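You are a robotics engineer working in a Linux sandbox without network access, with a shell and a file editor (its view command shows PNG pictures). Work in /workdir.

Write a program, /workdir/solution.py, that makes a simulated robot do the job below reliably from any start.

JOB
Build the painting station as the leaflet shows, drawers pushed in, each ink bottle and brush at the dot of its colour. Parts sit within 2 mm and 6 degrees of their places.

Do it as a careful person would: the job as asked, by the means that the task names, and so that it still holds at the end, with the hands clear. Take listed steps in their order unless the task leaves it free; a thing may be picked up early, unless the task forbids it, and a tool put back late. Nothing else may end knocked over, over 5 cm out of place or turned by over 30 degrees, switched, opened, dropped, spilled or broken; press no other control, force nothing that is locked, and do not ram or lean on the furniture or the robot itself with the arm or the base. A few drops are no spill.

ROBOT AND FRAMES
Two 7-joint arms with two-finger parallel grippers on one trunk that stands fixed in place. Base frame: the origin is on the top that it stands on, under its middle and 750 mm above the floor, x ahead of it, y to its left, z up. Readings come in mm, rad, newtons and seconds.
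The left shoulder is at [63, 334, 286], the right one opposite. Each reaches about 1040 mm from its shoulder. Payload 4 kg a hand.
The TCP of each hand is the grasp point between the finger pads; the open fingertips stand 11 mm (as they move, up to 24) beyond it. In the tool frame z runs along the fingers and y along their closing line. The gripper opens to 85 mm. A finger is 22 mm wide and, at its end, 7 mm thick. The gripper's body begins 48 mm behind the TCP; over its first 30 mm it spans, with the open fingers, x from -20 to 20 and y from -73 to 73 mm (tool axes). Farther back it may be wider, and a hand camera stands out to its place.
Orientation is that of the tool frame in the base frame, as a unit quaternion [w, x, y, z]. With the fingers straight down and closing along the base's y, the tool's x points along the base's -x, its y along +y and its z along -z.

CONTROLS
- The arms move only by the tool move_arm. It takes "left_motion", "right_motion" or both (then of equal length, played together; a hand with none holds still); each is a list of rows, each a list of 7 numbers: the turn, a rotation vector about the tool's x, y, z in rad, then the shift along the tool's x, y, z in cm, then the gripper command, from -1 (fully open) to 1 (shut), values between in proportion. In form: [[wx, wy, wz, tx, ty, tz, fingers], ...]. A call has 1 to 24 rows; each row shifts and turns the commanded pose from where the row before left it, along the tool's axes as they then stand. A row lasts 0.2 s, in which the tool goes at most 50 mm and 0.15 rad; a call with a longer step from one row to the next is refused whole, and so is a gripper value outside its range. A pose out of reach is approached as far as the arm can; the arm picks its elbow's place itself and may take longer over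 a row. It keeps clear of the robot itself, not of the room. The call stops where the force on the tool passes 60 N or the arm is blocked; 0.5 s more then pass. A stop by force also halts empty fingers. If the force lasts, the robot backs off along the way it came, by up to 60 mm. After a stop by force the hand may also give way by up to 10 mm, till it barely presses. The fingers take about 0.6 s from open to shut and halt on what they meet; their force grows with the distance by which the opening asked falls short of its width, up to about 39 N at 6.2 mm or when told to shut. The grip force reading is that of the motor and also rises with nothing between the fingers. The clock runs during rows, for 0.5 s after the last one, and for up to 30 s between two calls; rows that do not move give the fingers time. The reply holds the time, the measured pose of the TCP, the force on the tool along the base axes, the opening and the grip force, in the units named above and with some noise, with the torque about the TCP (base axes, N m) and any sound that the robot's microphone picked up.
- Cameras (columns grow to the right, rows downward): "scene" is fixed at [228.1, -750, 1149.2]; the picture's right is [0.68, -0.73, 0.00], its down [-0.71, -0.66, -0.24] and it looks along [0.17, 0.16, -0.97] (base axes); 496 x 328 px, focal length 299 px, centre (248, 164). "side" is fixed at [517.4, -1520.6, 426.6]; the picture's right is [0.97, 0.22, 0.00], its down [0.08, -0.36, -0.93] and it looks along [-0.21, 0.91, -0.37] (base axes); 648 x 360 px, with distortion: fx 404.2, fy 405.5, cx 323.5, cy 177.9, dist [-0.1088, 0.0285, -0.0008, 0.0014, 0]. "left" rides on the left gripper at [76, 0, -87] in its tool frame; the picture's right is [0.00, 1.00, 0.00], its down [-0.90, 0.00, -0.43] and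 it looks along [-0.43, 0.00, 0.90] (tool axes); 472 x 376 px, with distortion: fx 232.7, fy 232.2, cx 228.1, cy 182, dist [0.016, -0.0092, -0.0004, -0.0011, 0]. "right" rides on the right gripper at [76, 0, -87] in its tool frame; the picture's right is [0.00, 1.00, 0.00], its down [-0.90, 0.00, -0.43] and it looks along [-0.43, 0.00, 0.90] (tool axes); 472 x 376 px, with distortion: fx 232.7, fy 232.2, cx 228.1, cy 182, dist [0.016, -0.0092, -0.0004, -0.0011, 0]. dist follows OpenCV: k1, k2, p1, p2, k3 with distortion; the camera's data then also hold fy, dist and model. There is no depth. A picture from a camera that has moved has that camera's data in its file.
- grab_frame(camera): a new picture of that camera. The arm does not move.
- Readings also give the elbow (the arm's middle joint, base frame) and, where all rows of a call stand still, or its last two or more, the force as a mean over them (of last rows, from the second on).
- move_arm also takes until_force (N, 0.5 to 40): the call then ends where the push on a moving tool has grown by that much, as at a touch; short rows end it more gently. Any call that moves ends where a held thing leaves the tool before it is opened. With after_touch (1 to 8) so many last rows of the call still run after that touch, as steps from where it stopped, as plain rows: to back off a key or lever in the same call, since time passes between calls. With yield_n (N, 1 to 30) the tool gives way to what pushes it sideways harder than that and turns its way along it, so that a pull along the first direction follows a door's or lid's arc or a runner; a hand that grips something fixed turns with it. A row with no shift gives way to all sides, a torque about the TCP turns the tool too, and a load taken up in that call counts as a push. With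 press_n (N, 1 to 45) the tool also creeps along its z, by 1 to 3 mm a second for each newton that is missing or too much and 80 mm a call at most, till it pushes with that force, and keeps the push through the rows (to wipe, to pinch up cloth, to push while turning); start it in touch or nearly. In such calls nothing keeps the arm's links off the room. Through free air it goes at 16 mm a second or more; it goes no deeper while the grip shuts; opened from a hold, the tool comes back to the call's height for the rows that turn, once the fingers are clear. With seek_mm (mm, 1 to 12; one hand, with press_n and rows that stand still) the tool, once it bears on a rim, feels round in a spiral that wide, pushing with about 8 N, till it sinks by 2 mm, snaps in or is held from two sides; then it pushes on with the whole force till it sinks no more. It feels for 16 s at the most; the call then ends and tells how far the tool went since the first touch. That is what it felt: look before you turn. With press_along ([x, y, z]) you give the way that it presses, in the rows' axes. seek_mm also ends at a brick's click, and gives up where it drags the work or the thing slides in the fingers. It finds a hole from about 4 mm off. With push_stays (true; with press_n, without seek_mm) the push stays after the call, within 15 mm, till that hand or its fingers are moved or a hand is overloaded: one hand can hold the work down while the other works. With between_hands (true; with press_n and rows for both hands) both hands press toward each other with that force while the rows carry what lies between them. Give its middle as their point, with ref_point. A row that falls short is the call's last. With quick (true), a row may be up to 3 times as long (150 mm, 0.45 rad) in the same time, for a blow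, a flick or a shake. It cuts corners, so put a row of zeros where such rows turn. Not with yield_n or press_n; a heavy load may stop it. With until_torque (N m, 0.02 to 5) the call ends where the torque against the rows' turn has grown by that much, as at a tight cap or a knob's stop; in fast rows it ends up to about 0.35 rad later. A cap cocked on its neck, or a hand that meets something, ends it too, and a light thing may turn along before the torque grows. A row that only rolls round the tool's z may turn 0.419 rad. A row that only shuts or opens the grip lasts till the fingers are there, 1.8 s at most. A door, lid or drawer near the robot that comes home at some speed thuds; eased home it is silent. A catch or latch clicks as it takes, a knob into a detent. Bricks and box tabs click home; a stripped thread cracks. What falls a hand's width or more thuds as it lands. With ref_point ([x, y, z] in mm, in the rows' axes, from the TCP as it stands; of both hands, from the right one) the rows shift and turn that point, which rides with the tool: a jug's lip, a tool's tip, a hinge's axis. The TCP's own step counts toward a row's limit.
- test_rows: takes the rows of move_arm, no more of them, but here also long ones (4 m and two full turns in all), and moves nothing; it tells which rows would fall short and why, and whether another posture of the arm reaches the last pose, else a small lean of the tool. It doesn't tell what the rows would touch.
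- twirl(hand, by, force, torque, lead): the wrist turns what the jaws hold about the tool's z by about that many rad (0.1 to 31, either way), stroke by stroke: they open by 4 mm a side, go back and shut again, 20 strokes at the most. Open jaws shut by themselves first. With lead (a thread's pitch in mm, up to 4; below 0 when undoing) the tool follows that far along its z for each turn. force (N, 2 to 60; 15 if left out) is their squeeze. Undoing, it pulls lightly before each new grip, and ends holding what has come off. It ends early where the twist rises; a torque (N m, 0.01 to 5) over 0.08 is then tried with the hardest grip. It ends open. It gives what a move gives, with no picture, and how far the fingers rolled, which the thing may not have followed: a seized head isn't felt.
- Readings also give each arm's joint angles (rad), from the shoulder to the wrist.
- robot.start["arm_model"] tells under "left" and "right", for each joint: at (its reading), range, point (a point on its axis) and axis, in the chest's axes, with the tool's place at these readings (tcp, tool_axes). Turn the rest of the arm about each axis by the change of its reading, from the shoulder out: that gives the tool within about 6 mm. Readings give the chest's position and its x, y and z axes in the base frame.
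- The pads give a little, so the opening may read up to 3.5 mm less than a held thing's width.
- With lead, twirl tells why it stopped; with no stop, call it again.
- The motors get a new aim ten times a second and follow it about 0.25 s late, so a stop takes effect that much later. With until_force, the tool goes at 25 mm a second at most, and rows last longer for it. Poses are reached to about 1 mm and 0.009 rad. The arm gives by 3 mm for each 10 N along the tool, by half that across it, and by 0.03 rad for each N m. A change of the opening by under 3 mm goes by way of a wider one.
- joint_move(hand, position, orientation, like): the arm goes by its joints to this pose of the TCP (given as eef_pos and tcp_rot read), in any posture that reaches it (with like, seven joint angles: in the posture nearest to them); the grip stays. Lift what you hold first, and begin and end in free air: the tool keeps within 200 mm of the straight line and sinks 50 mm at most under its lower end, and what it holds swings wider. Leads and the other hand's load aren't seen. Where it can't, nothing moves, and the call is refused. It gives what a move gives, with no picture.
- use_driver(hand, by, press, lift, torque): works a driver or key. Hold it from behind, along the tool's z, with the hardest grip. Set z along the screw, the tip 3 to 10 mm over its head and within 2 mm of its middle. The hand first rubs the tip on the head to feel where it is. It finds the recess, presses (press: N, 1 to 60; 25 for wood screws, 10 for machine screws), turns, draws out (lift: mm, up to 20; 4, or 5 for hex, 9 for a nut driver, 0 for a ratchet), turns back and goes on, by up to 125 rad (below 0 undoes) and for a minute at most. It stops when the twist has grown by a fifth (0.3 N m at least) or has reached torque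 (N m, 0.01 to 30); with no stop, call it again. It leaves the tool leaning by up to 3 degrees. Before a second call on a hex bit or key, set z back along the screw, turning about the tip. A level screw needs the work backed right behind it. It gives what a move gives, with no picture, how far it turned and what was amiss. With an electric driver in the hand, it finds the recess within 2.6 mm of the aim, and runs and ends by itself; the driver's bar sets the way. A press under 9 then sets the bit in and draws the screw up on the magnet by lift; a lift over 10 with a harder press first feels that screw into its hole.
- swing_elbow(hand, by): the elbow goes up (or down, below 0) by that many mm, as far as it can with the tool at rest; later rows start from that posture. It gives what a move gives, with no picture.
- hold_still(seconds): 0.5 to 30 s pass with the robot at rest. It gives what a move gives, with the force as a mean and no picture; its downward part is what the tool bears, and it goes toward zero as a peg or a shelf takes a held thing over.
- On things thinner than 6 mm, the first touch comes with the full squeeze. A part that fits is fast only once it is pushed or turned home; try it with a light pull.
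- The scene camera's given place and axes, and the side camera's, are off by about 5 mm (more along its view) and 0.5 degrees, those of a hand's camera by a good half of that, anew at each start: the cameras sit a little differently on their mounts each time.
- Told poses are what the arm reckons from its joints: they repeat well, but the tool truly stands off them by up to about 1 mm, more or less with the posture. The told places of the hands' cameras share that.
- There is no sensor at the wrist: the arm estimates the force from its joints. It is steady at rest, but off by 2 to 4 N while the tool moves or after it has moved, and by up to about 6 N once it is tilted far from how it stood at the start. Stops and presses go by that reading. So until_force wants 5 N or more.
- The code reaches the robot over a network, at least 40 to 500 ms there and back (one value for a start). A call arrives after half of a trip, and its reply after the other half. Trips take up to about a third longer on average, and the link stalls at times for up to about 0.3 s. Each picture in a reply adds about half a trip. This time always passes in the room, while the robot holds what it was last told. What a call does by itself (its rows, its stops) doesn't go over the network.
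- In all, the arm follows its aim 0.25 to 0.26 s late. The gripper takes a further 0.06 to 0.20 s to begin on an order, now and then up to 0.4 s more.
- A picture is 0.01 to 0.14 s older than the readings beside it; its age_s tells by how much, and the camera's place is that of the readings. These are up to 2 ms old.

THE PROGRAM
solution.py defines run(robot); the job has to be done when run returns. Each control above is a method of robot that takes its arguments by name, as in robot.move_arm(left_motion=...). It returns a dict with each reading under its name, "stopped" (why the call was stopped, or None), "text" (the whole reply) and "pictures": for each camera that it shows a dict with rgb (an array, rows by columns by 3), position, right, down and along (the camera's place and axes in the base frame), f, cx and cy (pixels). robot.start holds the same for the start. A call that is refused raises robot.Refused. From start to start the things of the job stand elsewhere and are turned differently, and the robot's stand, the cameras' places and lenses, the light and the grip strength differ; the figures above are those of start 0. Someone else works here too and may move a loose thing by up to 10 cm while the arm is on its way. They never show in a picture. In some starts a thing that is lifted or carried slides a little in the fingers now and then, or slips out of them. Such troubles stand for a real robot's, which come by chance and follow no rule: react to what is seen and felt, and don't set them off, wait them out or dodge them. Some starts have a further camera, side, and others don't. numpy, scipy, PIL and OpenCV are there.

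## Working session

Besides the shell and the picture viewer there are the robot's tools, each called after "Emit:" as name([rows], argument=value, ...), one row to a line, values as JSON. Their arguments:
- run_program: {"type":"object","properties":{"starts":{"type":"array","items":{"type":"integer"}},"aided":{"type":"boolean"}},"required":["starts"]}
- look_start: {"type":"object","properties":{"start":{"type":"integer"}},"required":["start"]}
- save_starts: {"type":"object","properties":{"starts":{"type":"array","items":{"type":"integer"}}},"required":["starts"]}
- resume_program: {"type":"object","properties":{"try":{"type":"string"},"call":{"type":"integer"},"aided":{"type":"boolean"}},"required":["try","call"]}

Start 0 reads:
time: 0.0
left_eef_pos: [536.7, -88.5, 269.6]
left_tcp_rot: [0.001, -0.001, 1.0, 0.0]
left_ft_force: [0.0, 0.0, 0.0]
left_ft_torque: [0.0, 0.0, 0.0]
left_width: 85.3
left_finger_force: 0.1
left_joint angles: [0.639, 0.881, -0.278, 0.634, 0.215, 1.644, 2.339]
left_elbow: [323.0, 141.9, 555.1]
right_eef_pos: [463.0, -593.8, 282.3]
right_tcp_rot: [0.0, 0.001, 1.0, 0.001]
right_ft_force: [0.0, 0.0, 0.0]
right_ft_torque: [0.0, 0.0, 0.0]
right_width: 85.3
right_finger_force: 0.0
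right_joint angles: [-0.258, 0.456, 0.511, 1.396, -0.223, 1.349, -2.367]
right_elbow: [239.8, -384.3, 662.1]
chest position: [-0.2, -0.0, 285.8]
chest axes: [[1.0, 0.0, 0.0], [0.0, 1.0, 0.0], [0.0, 0.0, 1.0]]
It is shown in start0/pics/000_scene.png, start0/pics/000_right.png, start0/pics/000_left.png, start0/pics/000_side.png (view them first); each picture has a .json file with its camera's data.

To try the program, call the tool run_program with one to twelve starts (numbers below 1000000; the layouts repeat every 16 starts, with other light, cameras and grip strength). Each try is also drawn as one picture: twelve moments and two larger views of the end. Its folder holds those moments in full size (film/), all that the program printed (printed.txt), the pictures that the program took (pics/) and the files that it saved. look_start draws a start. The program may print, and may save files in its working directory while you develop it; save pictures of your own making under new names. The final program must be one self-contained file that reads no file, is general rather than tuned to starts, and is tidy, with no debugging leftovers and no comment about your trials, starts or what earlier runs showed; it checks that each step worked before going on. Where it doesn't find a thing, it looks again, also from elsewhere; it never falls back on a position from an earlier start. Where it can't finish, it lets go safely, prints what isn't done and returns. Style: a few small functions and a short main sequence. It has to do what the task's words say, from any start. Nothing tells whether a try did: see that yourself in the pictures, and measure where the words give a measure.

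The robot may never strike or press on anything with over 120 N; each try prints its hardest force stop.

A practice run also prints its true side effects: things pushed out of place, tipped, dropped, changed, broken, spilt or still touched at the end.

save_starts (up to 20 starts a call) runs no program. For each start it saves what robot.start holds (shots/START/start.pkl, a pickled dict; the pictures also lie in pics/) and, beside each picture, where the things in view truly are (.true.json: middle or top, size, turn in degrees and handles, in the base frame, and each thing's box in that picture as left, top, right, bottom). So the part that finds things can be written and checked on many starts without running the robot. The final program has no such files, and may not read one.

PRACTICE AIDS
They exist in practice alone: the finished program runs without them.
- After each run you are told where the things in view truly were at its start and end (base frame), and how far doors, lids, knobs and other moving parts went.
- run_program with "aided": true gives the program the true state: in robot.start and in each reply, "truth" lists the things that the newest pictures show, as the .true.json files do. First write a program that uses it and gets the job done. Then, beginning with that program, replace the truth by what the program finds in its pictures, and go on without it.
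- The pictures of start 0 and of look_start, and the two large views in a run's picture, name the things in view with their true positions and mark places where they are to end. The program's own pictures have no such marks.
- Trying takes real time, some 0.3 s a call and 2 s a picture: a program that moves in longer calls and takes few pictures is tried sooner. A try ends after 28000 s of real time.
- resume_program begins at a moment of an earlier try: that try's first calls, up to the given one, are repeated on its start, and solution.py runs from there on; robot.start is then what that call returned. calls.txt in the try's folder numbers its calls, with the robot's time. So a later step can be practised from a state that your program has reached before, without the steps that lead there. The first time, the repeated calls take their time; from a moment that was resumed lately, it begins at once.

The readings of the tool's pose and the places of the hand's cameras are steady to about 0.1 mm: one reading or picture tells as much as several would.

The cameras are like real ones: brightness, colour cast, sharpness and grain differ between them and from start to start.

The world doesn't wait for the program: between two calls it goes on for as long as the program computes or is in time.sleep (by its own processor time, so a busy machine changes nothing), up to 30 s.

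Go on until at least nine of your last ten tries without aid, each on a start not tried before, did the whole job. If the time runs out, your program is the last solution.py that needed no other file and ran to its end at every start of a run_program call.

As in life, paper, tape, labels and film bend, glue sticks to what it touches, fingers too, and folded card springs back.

```bash
cd /workdir; ls -laR . | head -60; cat start0/pics/*.json; nproc; free -g
```

```text
.:
total 16
drwxr-xr-x  4 agent agent 4096 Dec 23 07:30 .
drwxr-xr-x 22 root  root  4096 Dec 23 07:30 ..
drwxr-xr-x  2 agent agent 4096 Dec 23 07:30 pics
drwxr-xr-x  3 agent agent 4096 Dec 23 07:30 start0

./pics:
total 8
drwxr-xr-x 2 agent agent 4096 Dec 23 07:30 .
drwxr-xr-x 4 agent agent 4096 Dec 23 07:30 ..

./start0:
total 12
drwxr-xr-x 3 agent agent 4096 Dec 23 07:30 .
drwxr-xr-x 4 agent agent 4096 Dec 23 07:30 ..
drwxr-xr-x 2 agent agent 4096 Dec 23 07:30 pics

./start0/pics:
total 1088
drwxr-xr-x 2 agent agent   4096 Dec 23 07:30 .
drwxr-xr-x 3 agent agent   4096 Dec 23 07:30 ..
-rw-r--r-- 1 agent agent    271 Jan  1  1970 000_left.json
-rw-r--r-- 1 agent agent 178692 Jan  1  1970 000_left.png
-rw-r--r-- 1 agent agent    272 Jan  1  1970 000_right.json
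-rw-r--r-- 1 agent agent 273861 Jan  1  1970 000_right.png
-rw-r--r-- 1 agent agent    194 Jan  1  1970 000_scene.json
-rw-r--r-- 1 agent agent 288784 Jan  1  1970 000_scene.png
-rw-r--r-- 1 agent agent    274 Jan  1  1970 000_side.json
-rw-r--r-- 1 agent agent 340111 Jan  1  1970 000_side.png
{"position": [459.3, -87.8, 356.2], "right": [-0.003, 1.0, -0.0004], "down": [0.9017, 0.0029, 0.4322], "along": [0.4322, 0.0009, -0.9017], "f": 232.7, "cx": 228.1, "cy": 182.0, "fy": 232.2, "dist": [0.016, -0.0092, -0.0004, -0.0011, 0], "model": "radial", "age_s": 0.041}{"position": [386.9, -593.4, 368.4], "right": [0.0002, 1.0, 0.0009], "down": [0.9026, -0.0005, 0.4304], "along": [0.4304, 0.0006, -0.9027], "f": 232.7, "cx": 228.1, "cy": 182.0, "fy": 232.2, "dist": [0.016, -0.0092, -0.0004, -0.0011, 0], "model": "radial", "age_s": 0.039}{"position": [228.1, -750.0, 1149.2], "right": [0.6795, -0.7337, 0.0], "down": [-0.7126, -0.66, -0.238], "along": [0.1746, 0.1617, -0.9713], "f": 298.6, "cx": 248.0, "cy": 164.0, "age_s": 0.021}{"position": [517.4, -1520.6, 426.6], "right": [0.9748, 0.2231, 0.0], "down": [0.0821, -0.3588, -0.9298], "along": [-0.2074, 0.9064, -0.368], "f": 404.2, "cx": 323.5, "cy": 177.9, "fy": 405.5, "dist": [-0.1088, 0.0285, -0.0008, 0.0014, 0], "model": "radial", "age_s": 0.028}2
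               total        used        free      shared  buff/cache   available
Mem:               3           0           3           0           0           3
Swap:              0           0           0
```

View /workdir/start0/pics/000_scene.png

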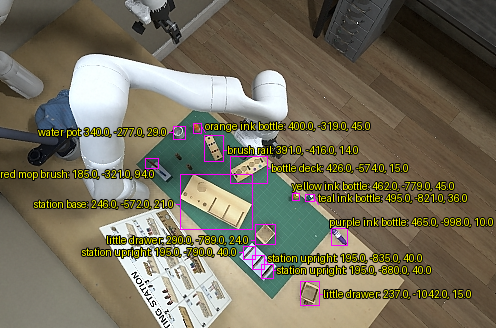

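View /workdir/start0/pics/000_right.png

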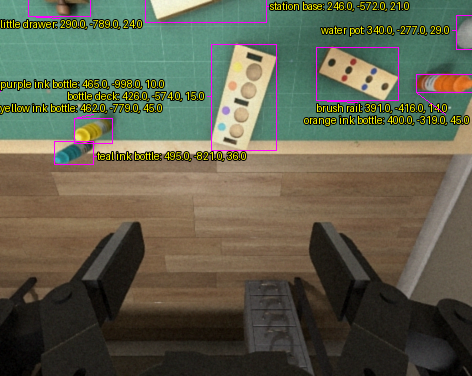

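View /workdir/start0/pics/000_left.png

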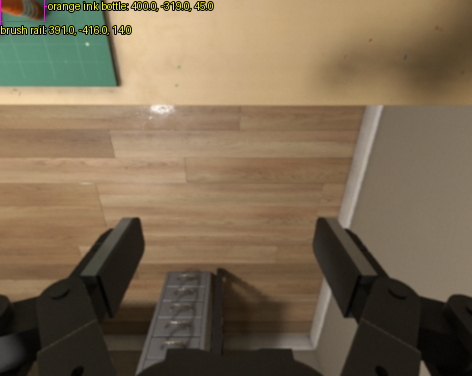

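View /workdir/start0/pics/000_side.png

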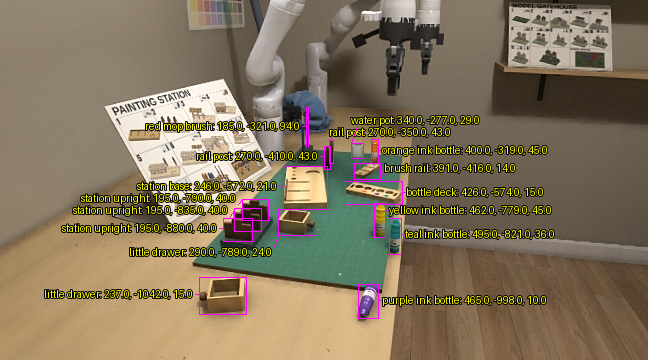

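Emit:
save_starts(starts=[0,1,2,3,4,5,6,7,8,9,10,11,12,13,14,15])

```text
shots/0: start.pkl, pics/000_scene.true.json, pics/000_right.true.json, pics/000_left.true.json, pics/000_side.true.json
shots/1: start.pkl, pics/000_scene.true.json, pics/000_right.true.json, pics/000_left.true.json, pics/000_side.true.json
shots/2: start.pkl, pics/000_scene.true.json, pics/000_right.true.json, pics/000_left.true.json, pics/000_side.true.json
shots/3: start.pkl, pics/000_scene.true.json, pics/000_right.true.json, pics/000_left.true.json, pics/000_side.true.json
shots/4: start.pkl, pics/000_scene.true.json, pics/000_right.true.json, pics/000_left.true.json, pics/000_side.true.json
shots/5: start.pkl, pics/000_scene.true.json, pics/000_right.true.json, pics/000_left.true.json, pics/000_side.true.json
shots/6: start.pkl, pics/000_scene.true.json, pics/000_right.true.json, pics/000_left.true.json, pics/000_side.true.json
shots/7: start.pkl, pics/000_scene.true.json, pics/000_right.true.json, pics/000_left.true.json, pics/000_side.true.json
shots/8: start.pkl, pics/000_scene.true.json, pics/000_right.true.json, pics/000_left.true.json, pics/000_side.true.json
shots/9: start.pkl, pics/000_scene.true.json, pics/000_right.true.json, pics/000_left.true.json, pics/000_side.true.json
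shots/10: start.pkl, pics/000_scene.true.json, pics/000_right.true.json, pics/000_left.true.json, pics/000_side.true.json
shots/11: start.pkl, pics/000_scene.true.json, pics/000_right.true.json, pics/000_left.true.json, pics/000_side.true.json
shots/12: start.pkl, pics/000_scene.true.json, pics/000_right.true.json, pics/000_left.true.json, pics/000_side.true.json
shots/13: start.pkl, pics/000_scene.true.json, pics/000_right.true.json, pics/000_left.true.json, pics/000_side.true.json
shots/14: start.pkl, pics/000_scene.true.json, pics/000_right.true.json, pics/000_left.true.json, pics/000_side.true.json
shots/15: start.pkl, pics/000_scene.true.json, pics/000_right.true.json, pics/000_left.true.json, pics/000_side.true.json
```

```bash
cd /workdir; ls -R shots | head -40; python3 -c "import numpy, scipy, cv2, PIL; print(numpy.__version__, scipy.__version__, cv2.__version__, PIL.__version__)"; python3 --version; pip list 2>/dev/null
```

```text
shots:
0
1
10
11
12
13
14
15
2
3
4
5
6
7
8
9

shots/0:
pics
start.pkl

shots/0/pics:
000_left.json
000_left.png
000_left.true.json
000_right.json
000_right.png
000_right.true.json
000_scene.json
000_scene.png
000_scene.true.json
000_side.json
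000_side.png
000_side.true.json

shots/1:
pics
start.pkl

2.3.5 1.16.1 4.12.0 12.3.0
Python 3.13.15
```

```bash
cd /workdir; cat shots/0/pics/000_scene.true.json; echo; cat shots/0/pics/000_side.true.json; echo; python3 -c "
import pickle
s=pickle.load(open('shots/0/start.pkl','rb'))
for k,v in s.items():
    if k=='pictures':
        for c,p in v.items(): print(c,{a:(b if a!='rgb' else b.shape) for a,b in p.items()})
    else: print(k,v)
"
```

```text
{"time_s": 0.0, "things": [{"name": "station base", "centre": [246.0, -572.0, 21.0], "size": [252.0, 104.0, 24.0], "yaw": 106.0, "tilt": 0, "foot_top_z": [9.0, 33.0], "box": [180, 174, 252, 229]}, {"name": "station upright", "centre": [195.0, -880.0, 40.0], "size": [6.0, 56.0, 54.0], "yaw": 90.0, "tilt": 0, "foot_top_z": [13.0, 67.0], "box": [261, 264, 273, 278]}, {"name": "station upright", "centre": [195.0, -835.0, 40.0], "size": [6.0, 56.0, 54.0], "yaw": 90.0, "tilt": 0, "foot_top_z": [13.0, 67.0], "box": [252, 255, 264, 269]}, {"name": "station upright", "centre": [195.0, -790.0, 40.0], "size": [6.0, 56.0, 54.0], "yaw": 90.0, "tilt": 0, "foot_top_z": [13.0, 67.0], "box": [243, 246, 255, 259]}, {"name": "bottle deck", "centre": [426.0, -574.0, 15.0], "size": [132.0, 56.0, 12.0], "yaw": -16.0, "tilt": 0, "foot_top_z": [9.0, 21.0], "box": [230, 156, 267, 183]}, {"name": "little drawer", "centre": [237.0, -1042.0, 15.0], "size": [51.0, 71.0, 30.0], "yaw": -69.0, "tilt": 0, "foot_top_z": [0.0, 30.0], "box": [300, 281, 319, 305]}, {"name": "little drawer", "centre": [290.0, -789.0, 24.0], "size": [51.0, 71.0, 30.0], "yaw": 89.0, "tilt": 0, "foot_top_z": [9.0, 39.0], "box": [255, 224, 275, 244]}, {"name": "rail post", "centre": [270.0, -410.0, 43.0], "size": [14.0, 14.0, 68.0], "yaw": 90.0, "tilt": 0, "foot_top_z": [9.0, 77.0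]}, {"name": "rail post", "centre": [270.0, -350.0, 43.0], "size": [14.0, 14.0, 68.0], "yaw": 90.0, "tilt": 0, "foot_top_z": [9.0, 77.0]}, {"name": "brush rail", "centre": [391.0, -416.0, 14.0], "size": [104.0, 32.0, 10.0], "yaw": 70.0, "tilt": 0, "foot_top_z": [9.0, 19.0], "box": [204, 135, 223, 161]}, {"name": "water pot", "centre": [340.0, -277.0, 29.0], "size": [38.0, 38.0, 40.0], "yaw": 159.0, "tilt": 0, "foot_top_z": [9.0, 49.0], "box": [173, 126, 185, 139]}, {"name": "yellow ink bottle", "centre": [462.0, -779.0, 45.0], "size": [21.0, 21.0, 71.0], "yaw": 147.0, "tilt": 0, "foot_top_z": [9.0, 80.0], "box": [292, 193, 299, 200]}, {"name": "orange ink bottle", "centre": [400.0, -319.0, 45.0], "size": [21.0, 21.0, 71.0], "yaw": -35.0, "tilt": 0, "foot_top_z": [9.0, 80.0], "box": [193, 123, 201, 133]}, {"name": "purple ink bottle", "centre": [465.0, -998.0, 10.0], "size": [21.0, 21.0, 71.0], "yaw": 175.0, "tilt": 90, "foot_top_z": [-5.0, 25.0], "box": [331, 228, 347, 245]}, {"name": "teal ink bottle", "centre": [495.0, -821.0, 36.0], "size": [21.0, 21.0, 71.0], "yaw": 137.0, "tilt": 0, "foot_top_z": [0.0, 71.0], "box": [305, 194, 314, 201]}, {"name": "red mop brush", "centre": [185.0, -321.0, 94.0], "size": [8.0, 8.0, 161.0], "yaw": 90.0, "tilt": 0, "foot_top_z": [13.0, 174.0], "box": [145, 158, 158, 168]}]}
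{"time_s": 0.0, "things": [{"name": "station base", "centre": [246.0, -572.0, 21.0], "size": [252.0, 104.0, 24.0], "yaw": 106.0, "tilt": 0, "foot_top_z": [9.0, 33.0], "box": [283, 166, 327, 209]}, {"name": "station upright", "centre": [195.0, -880.0, 40.0], "size": [6.0, 56.0, 54.0], "yaw": 90.0, "tilt": 0, "foot_top_z": [13.0, 67.0], "box": [223, 218, 252, 241]}, {"name": "station upright", "centre": [195.0, -835.0, 40.0], "size": [6.0, 56.0, 54.0], "yaw": 90.0, "tilt": 0, "foot_top_z": [13.0, 67.0], "box": [234, 208, 261, 231]}, {"name": "station upright", "centre": [195.0, -790.0, 40.0], "size": [6.0, 56.0, 54.0], "yaw": 90.0, "tilt": 0, "foot_top_z": [13.0, 67.0], "box": [242, 199, 268, 220]}, {"name": "bottle deck", "centre": [426.0, -574.0, 15.0], "size": [132.0, 56.0, 12.0], "yaw": -16.0, "tilt": 0, "foot_top_z": [9.0, 21.0], "box": [345, 181, 402, 204]}, {"name": "little drawer", "centre": [237.0, -1042.0, 15.0], "size": [51.0, 71.0, 30.0], "yaw": -69.0, "tilt": 0, "foot_top_z": [0.0, 30.0], "box": [199, 277, 246, 314]}, {"name": "little drawer", "centre": [290.0, -789.0, 24.0], "size": [51.0, 71.0, 30.0], "yaw": 89.0, "tilt": 0, "foot_top_z": [9.0, 39.0], "box": [278, 209, 315, 235]}, {"name": "rail post", "centre": [270.0, -410.0, 43.0], "size": [14.0, 14.0, 68.0], "yaw": 90.0, "tilt": 0, "foot_top_z": [9.0, 77.0], "box": [324, 146, 330, 169]}, {"name": "rail post", "centre": [270.0, -350.0, 43.0], "size": [14.0, 14.0, 68.0], "yaw": 90.0, "tilt": 0, "foot_top_z": [9.0, 77.0], "box": [329, 140, 333, 163]}, {"name": "brush rail", "centre": [391.0, -416.0, 14.0], "size": [104.0, 32.0, 10.0], "yaw": 70.0, "tilt": 0, "foot_top_z": [9.0, 19.0], "box": [354, 163, 380, 179]}, {"name": "water pot", "centre": [340.0, -277.0, 29.0], "size": [38.0, 38.0, 40.0], "yaw": 159.0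, "tilt": 0, "foot_top_z": [9.0, 49.0], "box": [351, 143, 363, 158]}, {"name": "yellow ink bottle", "centre": [462.0, -779.0, 45.0], "size": [21.0, 21.0, 71.0], "yaw": 147.0, "tilt": 0, "foot_top_z": [9.0, 80.0], "box": [374, 203, 385, 237]}, {"name": "orange ink bottle", "centre": [400.0, -319.0, 45.0], "size": [21.0, 21.0, 71.0], "yaw": -35.0, "tilt": 0, "foot_top_z": [9.0, 80.0], "box": [371, 139, 378, 163]}, {"name": "purple ink bottle", "centre": [465.0, -998.0, 10.0], "size": [21.0, 21.0, 71.0], "yaw": 175.0, "tilt": 90, "foot_top_z": [-5.0, 25.0], "box": [358, 284, 378, 318]}, {"name": "teal ink bottle", "centre": [495.0, -821.0, 36.0], "size": [21.0, 21.0, 71.0], "yaw": 137.0, "tilt": 0, "foot_top_z": [0.0, 71.0], "box": [389, 218, 401, 254]}, {"name": "red mop brush", "centre": [185.0, -321.0, 94.0], "size": [8.0, 8.0, 161.0], "yaw": 90.0, "tilt": 0, "foot_top_z": [13.0, 174.0], "box": [306, 107, 308, 146]}]}
stopped None
text time: 0.0
left_eef_pos: [536.7, -88.5, 269.6]
left_tcp_rot: [0.001, -0.001, 1.0, 0.0]
left_ft_force: [0.0, 0.0, 0.0]
left_ft_torque: [0.0, 0.0, 0.0]
left_width: 85.3
left_finger_force: 0.1
left_joint angles: [0.639, 0.881, -0.278, 0.634, 0.215, 1.644, 2.339]
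left_elbow: [323.0, 141.9, 555.1]
right_eef_pos: [463.0, -593.8, 282.3]
right_tcp_rot: [0.0, 0.001, 1.0, 0.001]
right_ft_force: [0.0, 0.0, 0.0]
right_ft_torque: [0.0, 0.0, 0.0]
right_width: 85.3
right_finger_force: 0.0
right_joint angles: [-0.258, 0.456, 0.511, 1.396, -0.223, 1.349, -2.367]
right_elbow: [239.8, -384.3, 662.1]
chest position: [-0.2, -0.0, 285.8]
chest axes: [[1.0, 0.0, 0.0], [0.0, 1.0, 0.0], [0.0, 0.0, 1.0]]
time 0.0
left_eef_pos [536.7, -88.5, 269.6]
left_tcp_rot [0.001, -0.001, 1.0, 0.0]
left_ft_force [0.0, 0.0, 0.0]
left_ft_torque [0.0, 0.0, 0.0]
left_width 85.3
left_finger_force 0.1
left_joint angles [0.639, 0.881, -0.278, 0.634, 0.215, 1.644, 2.339]
left_elbow [323.0, 141.9, 555.1]
right_eef_pos [463.0, -593.8, 282.3]
right_tcp_rot [0.0, 0.001, 1.0, 0.001]
right_ft_force [0.0, 0.0, 0.0]
right_ft_torque [0.0, 0.0, 0.0]
right_width 85.3
right_finger_force 0.0
right_joint angles [-0.258, 0.456, 0.511, 1.396, -0.223, 1.349, -2.367]
right_elbow [239.8, -384.3, 662.1]
chest position [-0.2, -0.0, 285.8]
chest axes [[1.0, 0.0, 0.0], [0.0, 1.0, 0.0], [0.0, 0.0, 1.0]]
scene {'position': array([ 228.1, -750. , 1149.2]), 'right': array([ 0.6795, -0.7337,  0.    ]), 'down': array([-0.7126, -0.66  , -0.238 ]), 'along': array([ 0.1746,  0.1617, -0.9713]), 'f': 298.6, 'cx': 248.0, 'cy': 164.0, 'age_s': 0.021, 'rgb': (328, 496, 3)}
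right {'position': array([ 386.9, -593.4,  368.4]), 'right': array([2.e-04, 1.e+00, 9.e-04]), 'down': array([ 9.026e-01, -5.000e-04,  4.304e-01]), 'along': array([ 4.304e-01,  6.000e-04, -9.027e-01]), 'f': 232.7, 'cx': 228.1, 'cy': 182.0, 'fy': 232.2, 'dist': array([ 0.016 , -0.0092, -0.0004, -0.0011,  0.    ]), 'model': 'radial', 'age_s': 0.039, 'rgb': (376, 472, 3)}
left {'position': array([459.3, -87.8, 356.2]), 'right': array([-3.e-03,  1.e+00, -4.e-04]), 'down': array([0.9017, 0.0029, 0.4322]), 'along': array([ 4.322e-01,  9.000e-04, -9.017e-01]), 'f': 232.7, 'cx': 228.1, 'cy': 182.0, 'fy': 232.2, 'dist': array([ 0.016 , -0.0092, -0.0004, -0.0011,  0.    ]), 'model': 'radial', 'age_s': 0.041, 'rgb': (376, 472, 3)}
side {'position': array([  517.4, -1520.6,   426.6]), 'right': array([0.9748, 0.2231, 0.    ]), 'down': array([ 0.0821, -0.3588, -0.9298]), 'along': array([-0.2074,  0.9064, -0.368 ]), 'f': 404.2, 'cx': 323.5, 'cy': 177.9, 'fy': 405.5, 'dist': array([-0.1088,  0.0285, -0.0008,  0.0014,  0.    ]), 'model': 'radial', 'age_s': 0.028, 'rgb': (360, 648, 3)}
arm_model {'left': {'at': [0.63879, 0.88174, -0.27838, 0.63303, 0.21502, 1.6434, 2.33804], 'range': [[-3.05433, 3.05433], [-2.19911, 2.19911], [-3.05433, 3.05433], [0.03491, 2.53073], [-3.05433, 3.05433], [-2.04204, 2.04204], [-3.05433, 3.05433]], 'point': [[60.0, 330.0, -128.3], [63.2, 334.3, 0.0], [197.4, 242.6, 133.8], [323.2, 141.6, 268.9], [463.1, -12.2, 285.6], [536.4, -88.3, 293.4], [536.4, -88.4, 126.0]], 'axis': [[0.0, 0.0, -1.0], [0.5962, 0.8028, 0.0], [0.6196, -0.4602, 0.6358], [0.7135, 0.6678, -0.2121], [0.693, -0.7172, 0.0736], [0.7191, 0.6949, 0.0008], [0.0013, -0.0002, -1.0]], 'slides': [False, False, False, False, False, False, False], 'tcp': [536.6, -88.5, -16.1], 'tool_axes': [[-1.0, -0.0011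, -0.0013], [-0.0011, 1.0, -0.0002], [0.0013, -0.0002, -1.0]]}, 'right': {'at': [-0.25883, 0.45483, 0.51191, 1.39609, -0.2227, 1.34914, -2.36736], 'range': [[-3.05433, 3.05433], [-2.19911, 2.19911], [-3.05433, 3.05433], [0.03491, 2.53073], [-3.05433, 3.05433], [-2.04204, 2.04204], [-3.05433, 3.05433]], 'point': [[60.0, -330.0, -128.3], [58.6, -335.2, 0.0], [146.3, -365.0, 189.0], [239.8, -384.0, 376.7], [389.0, -521.7, 329.2], [462.8, -594.0, 305.8], [462.9, -593.7, 138.4]], 'axis': [[0.0, 0.0, 1.0], [0.2559, 0.9667, 0.0], [-0.4246, 0.1124, -0.8984], [0.6485, 0.7302, -0.2151], [-0.696, 0.6832, 0.221], [0.7006, 0.7136, 0.0003], [0.0006, -0.001, 1.0]], 'slides': [False, False, False, False, False, False, False], 'tcp': [462.8, -593.6, -3.7], 'tool_axes': [[-1.0, 0.002, 0.0006], [0.002, 1.0, 0.001], [-0.0006, 0.001, -1.0]]}}
```

```bash
cd /workdir; mkdir -p v; cat > tools.py <<'E'
import cv2, numpy as np, sys, json, pickle
def mont(paths, out, cols=4, scale=1):
    ims=[cv2.imread(p) if isinstance(p,str) else p for p in paths]
    ims=[cv2.resize(i,None,fx=scale,fy=scale,interpolation=cv2.INTER_CUBIC) for i in ims if i is not None]
    h=max(i.shape[0] for i in ims); w=max(i.shape[1] for i in ims)
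    rows=(len(ims)+cols-1)//cols
    M=np.zeros((rows*h,cols*w,3),np.uint8)
    for k,i in enumerate(ims):
        M[k//cols*h:k//cols*h+i.shape[0],k%cols*w:k%cols*w+i.shape[1]]=i
    cv2.imwrite(out,M)
def crop(p,out,box,scale):
    i=cv2.imread(p)[box[1]:box[3],box[0]:box[2]]
    cv2.imwrite(out,cv2.resize(i,None,fx=scale,fy=scale,interpolation=cv2.INTER_CUBIC))
E
python3 -c "
from tools import *
mont(['shots/%d/pics/000_scene.png'%i for i in range(16)],'v/scenes.png',4)
crop('shots/0/pics/000_side.png','v/a.png',(90,60,430,340),4)
crop('shots/0/pics/000_scene.png','v/b.png',(90,100,360,328),5)
"
ls shots/*/pics/000_side.png
```

```text
shots/0/pics/000_side.png
shots/1/pics/000_side.png
shots/10/pics/000_side.png
shots/11/pics/000_side.png
shots/12/pics/000_side.png
shots/13/pics/000_side.png
shots/14/pics/000_side.png
shots/15/pics/000_side.png
shots/2/pics/000_side.png
shots/3/pics/000_side.png
shots/4/pics/000_side.png
shots/5/pics/000_side.png
shots/6/pics/000_side.png
shots/7/pics/000_side.png
shots/8/pics/000_side.png
shots/9/pics/000_side.png
```

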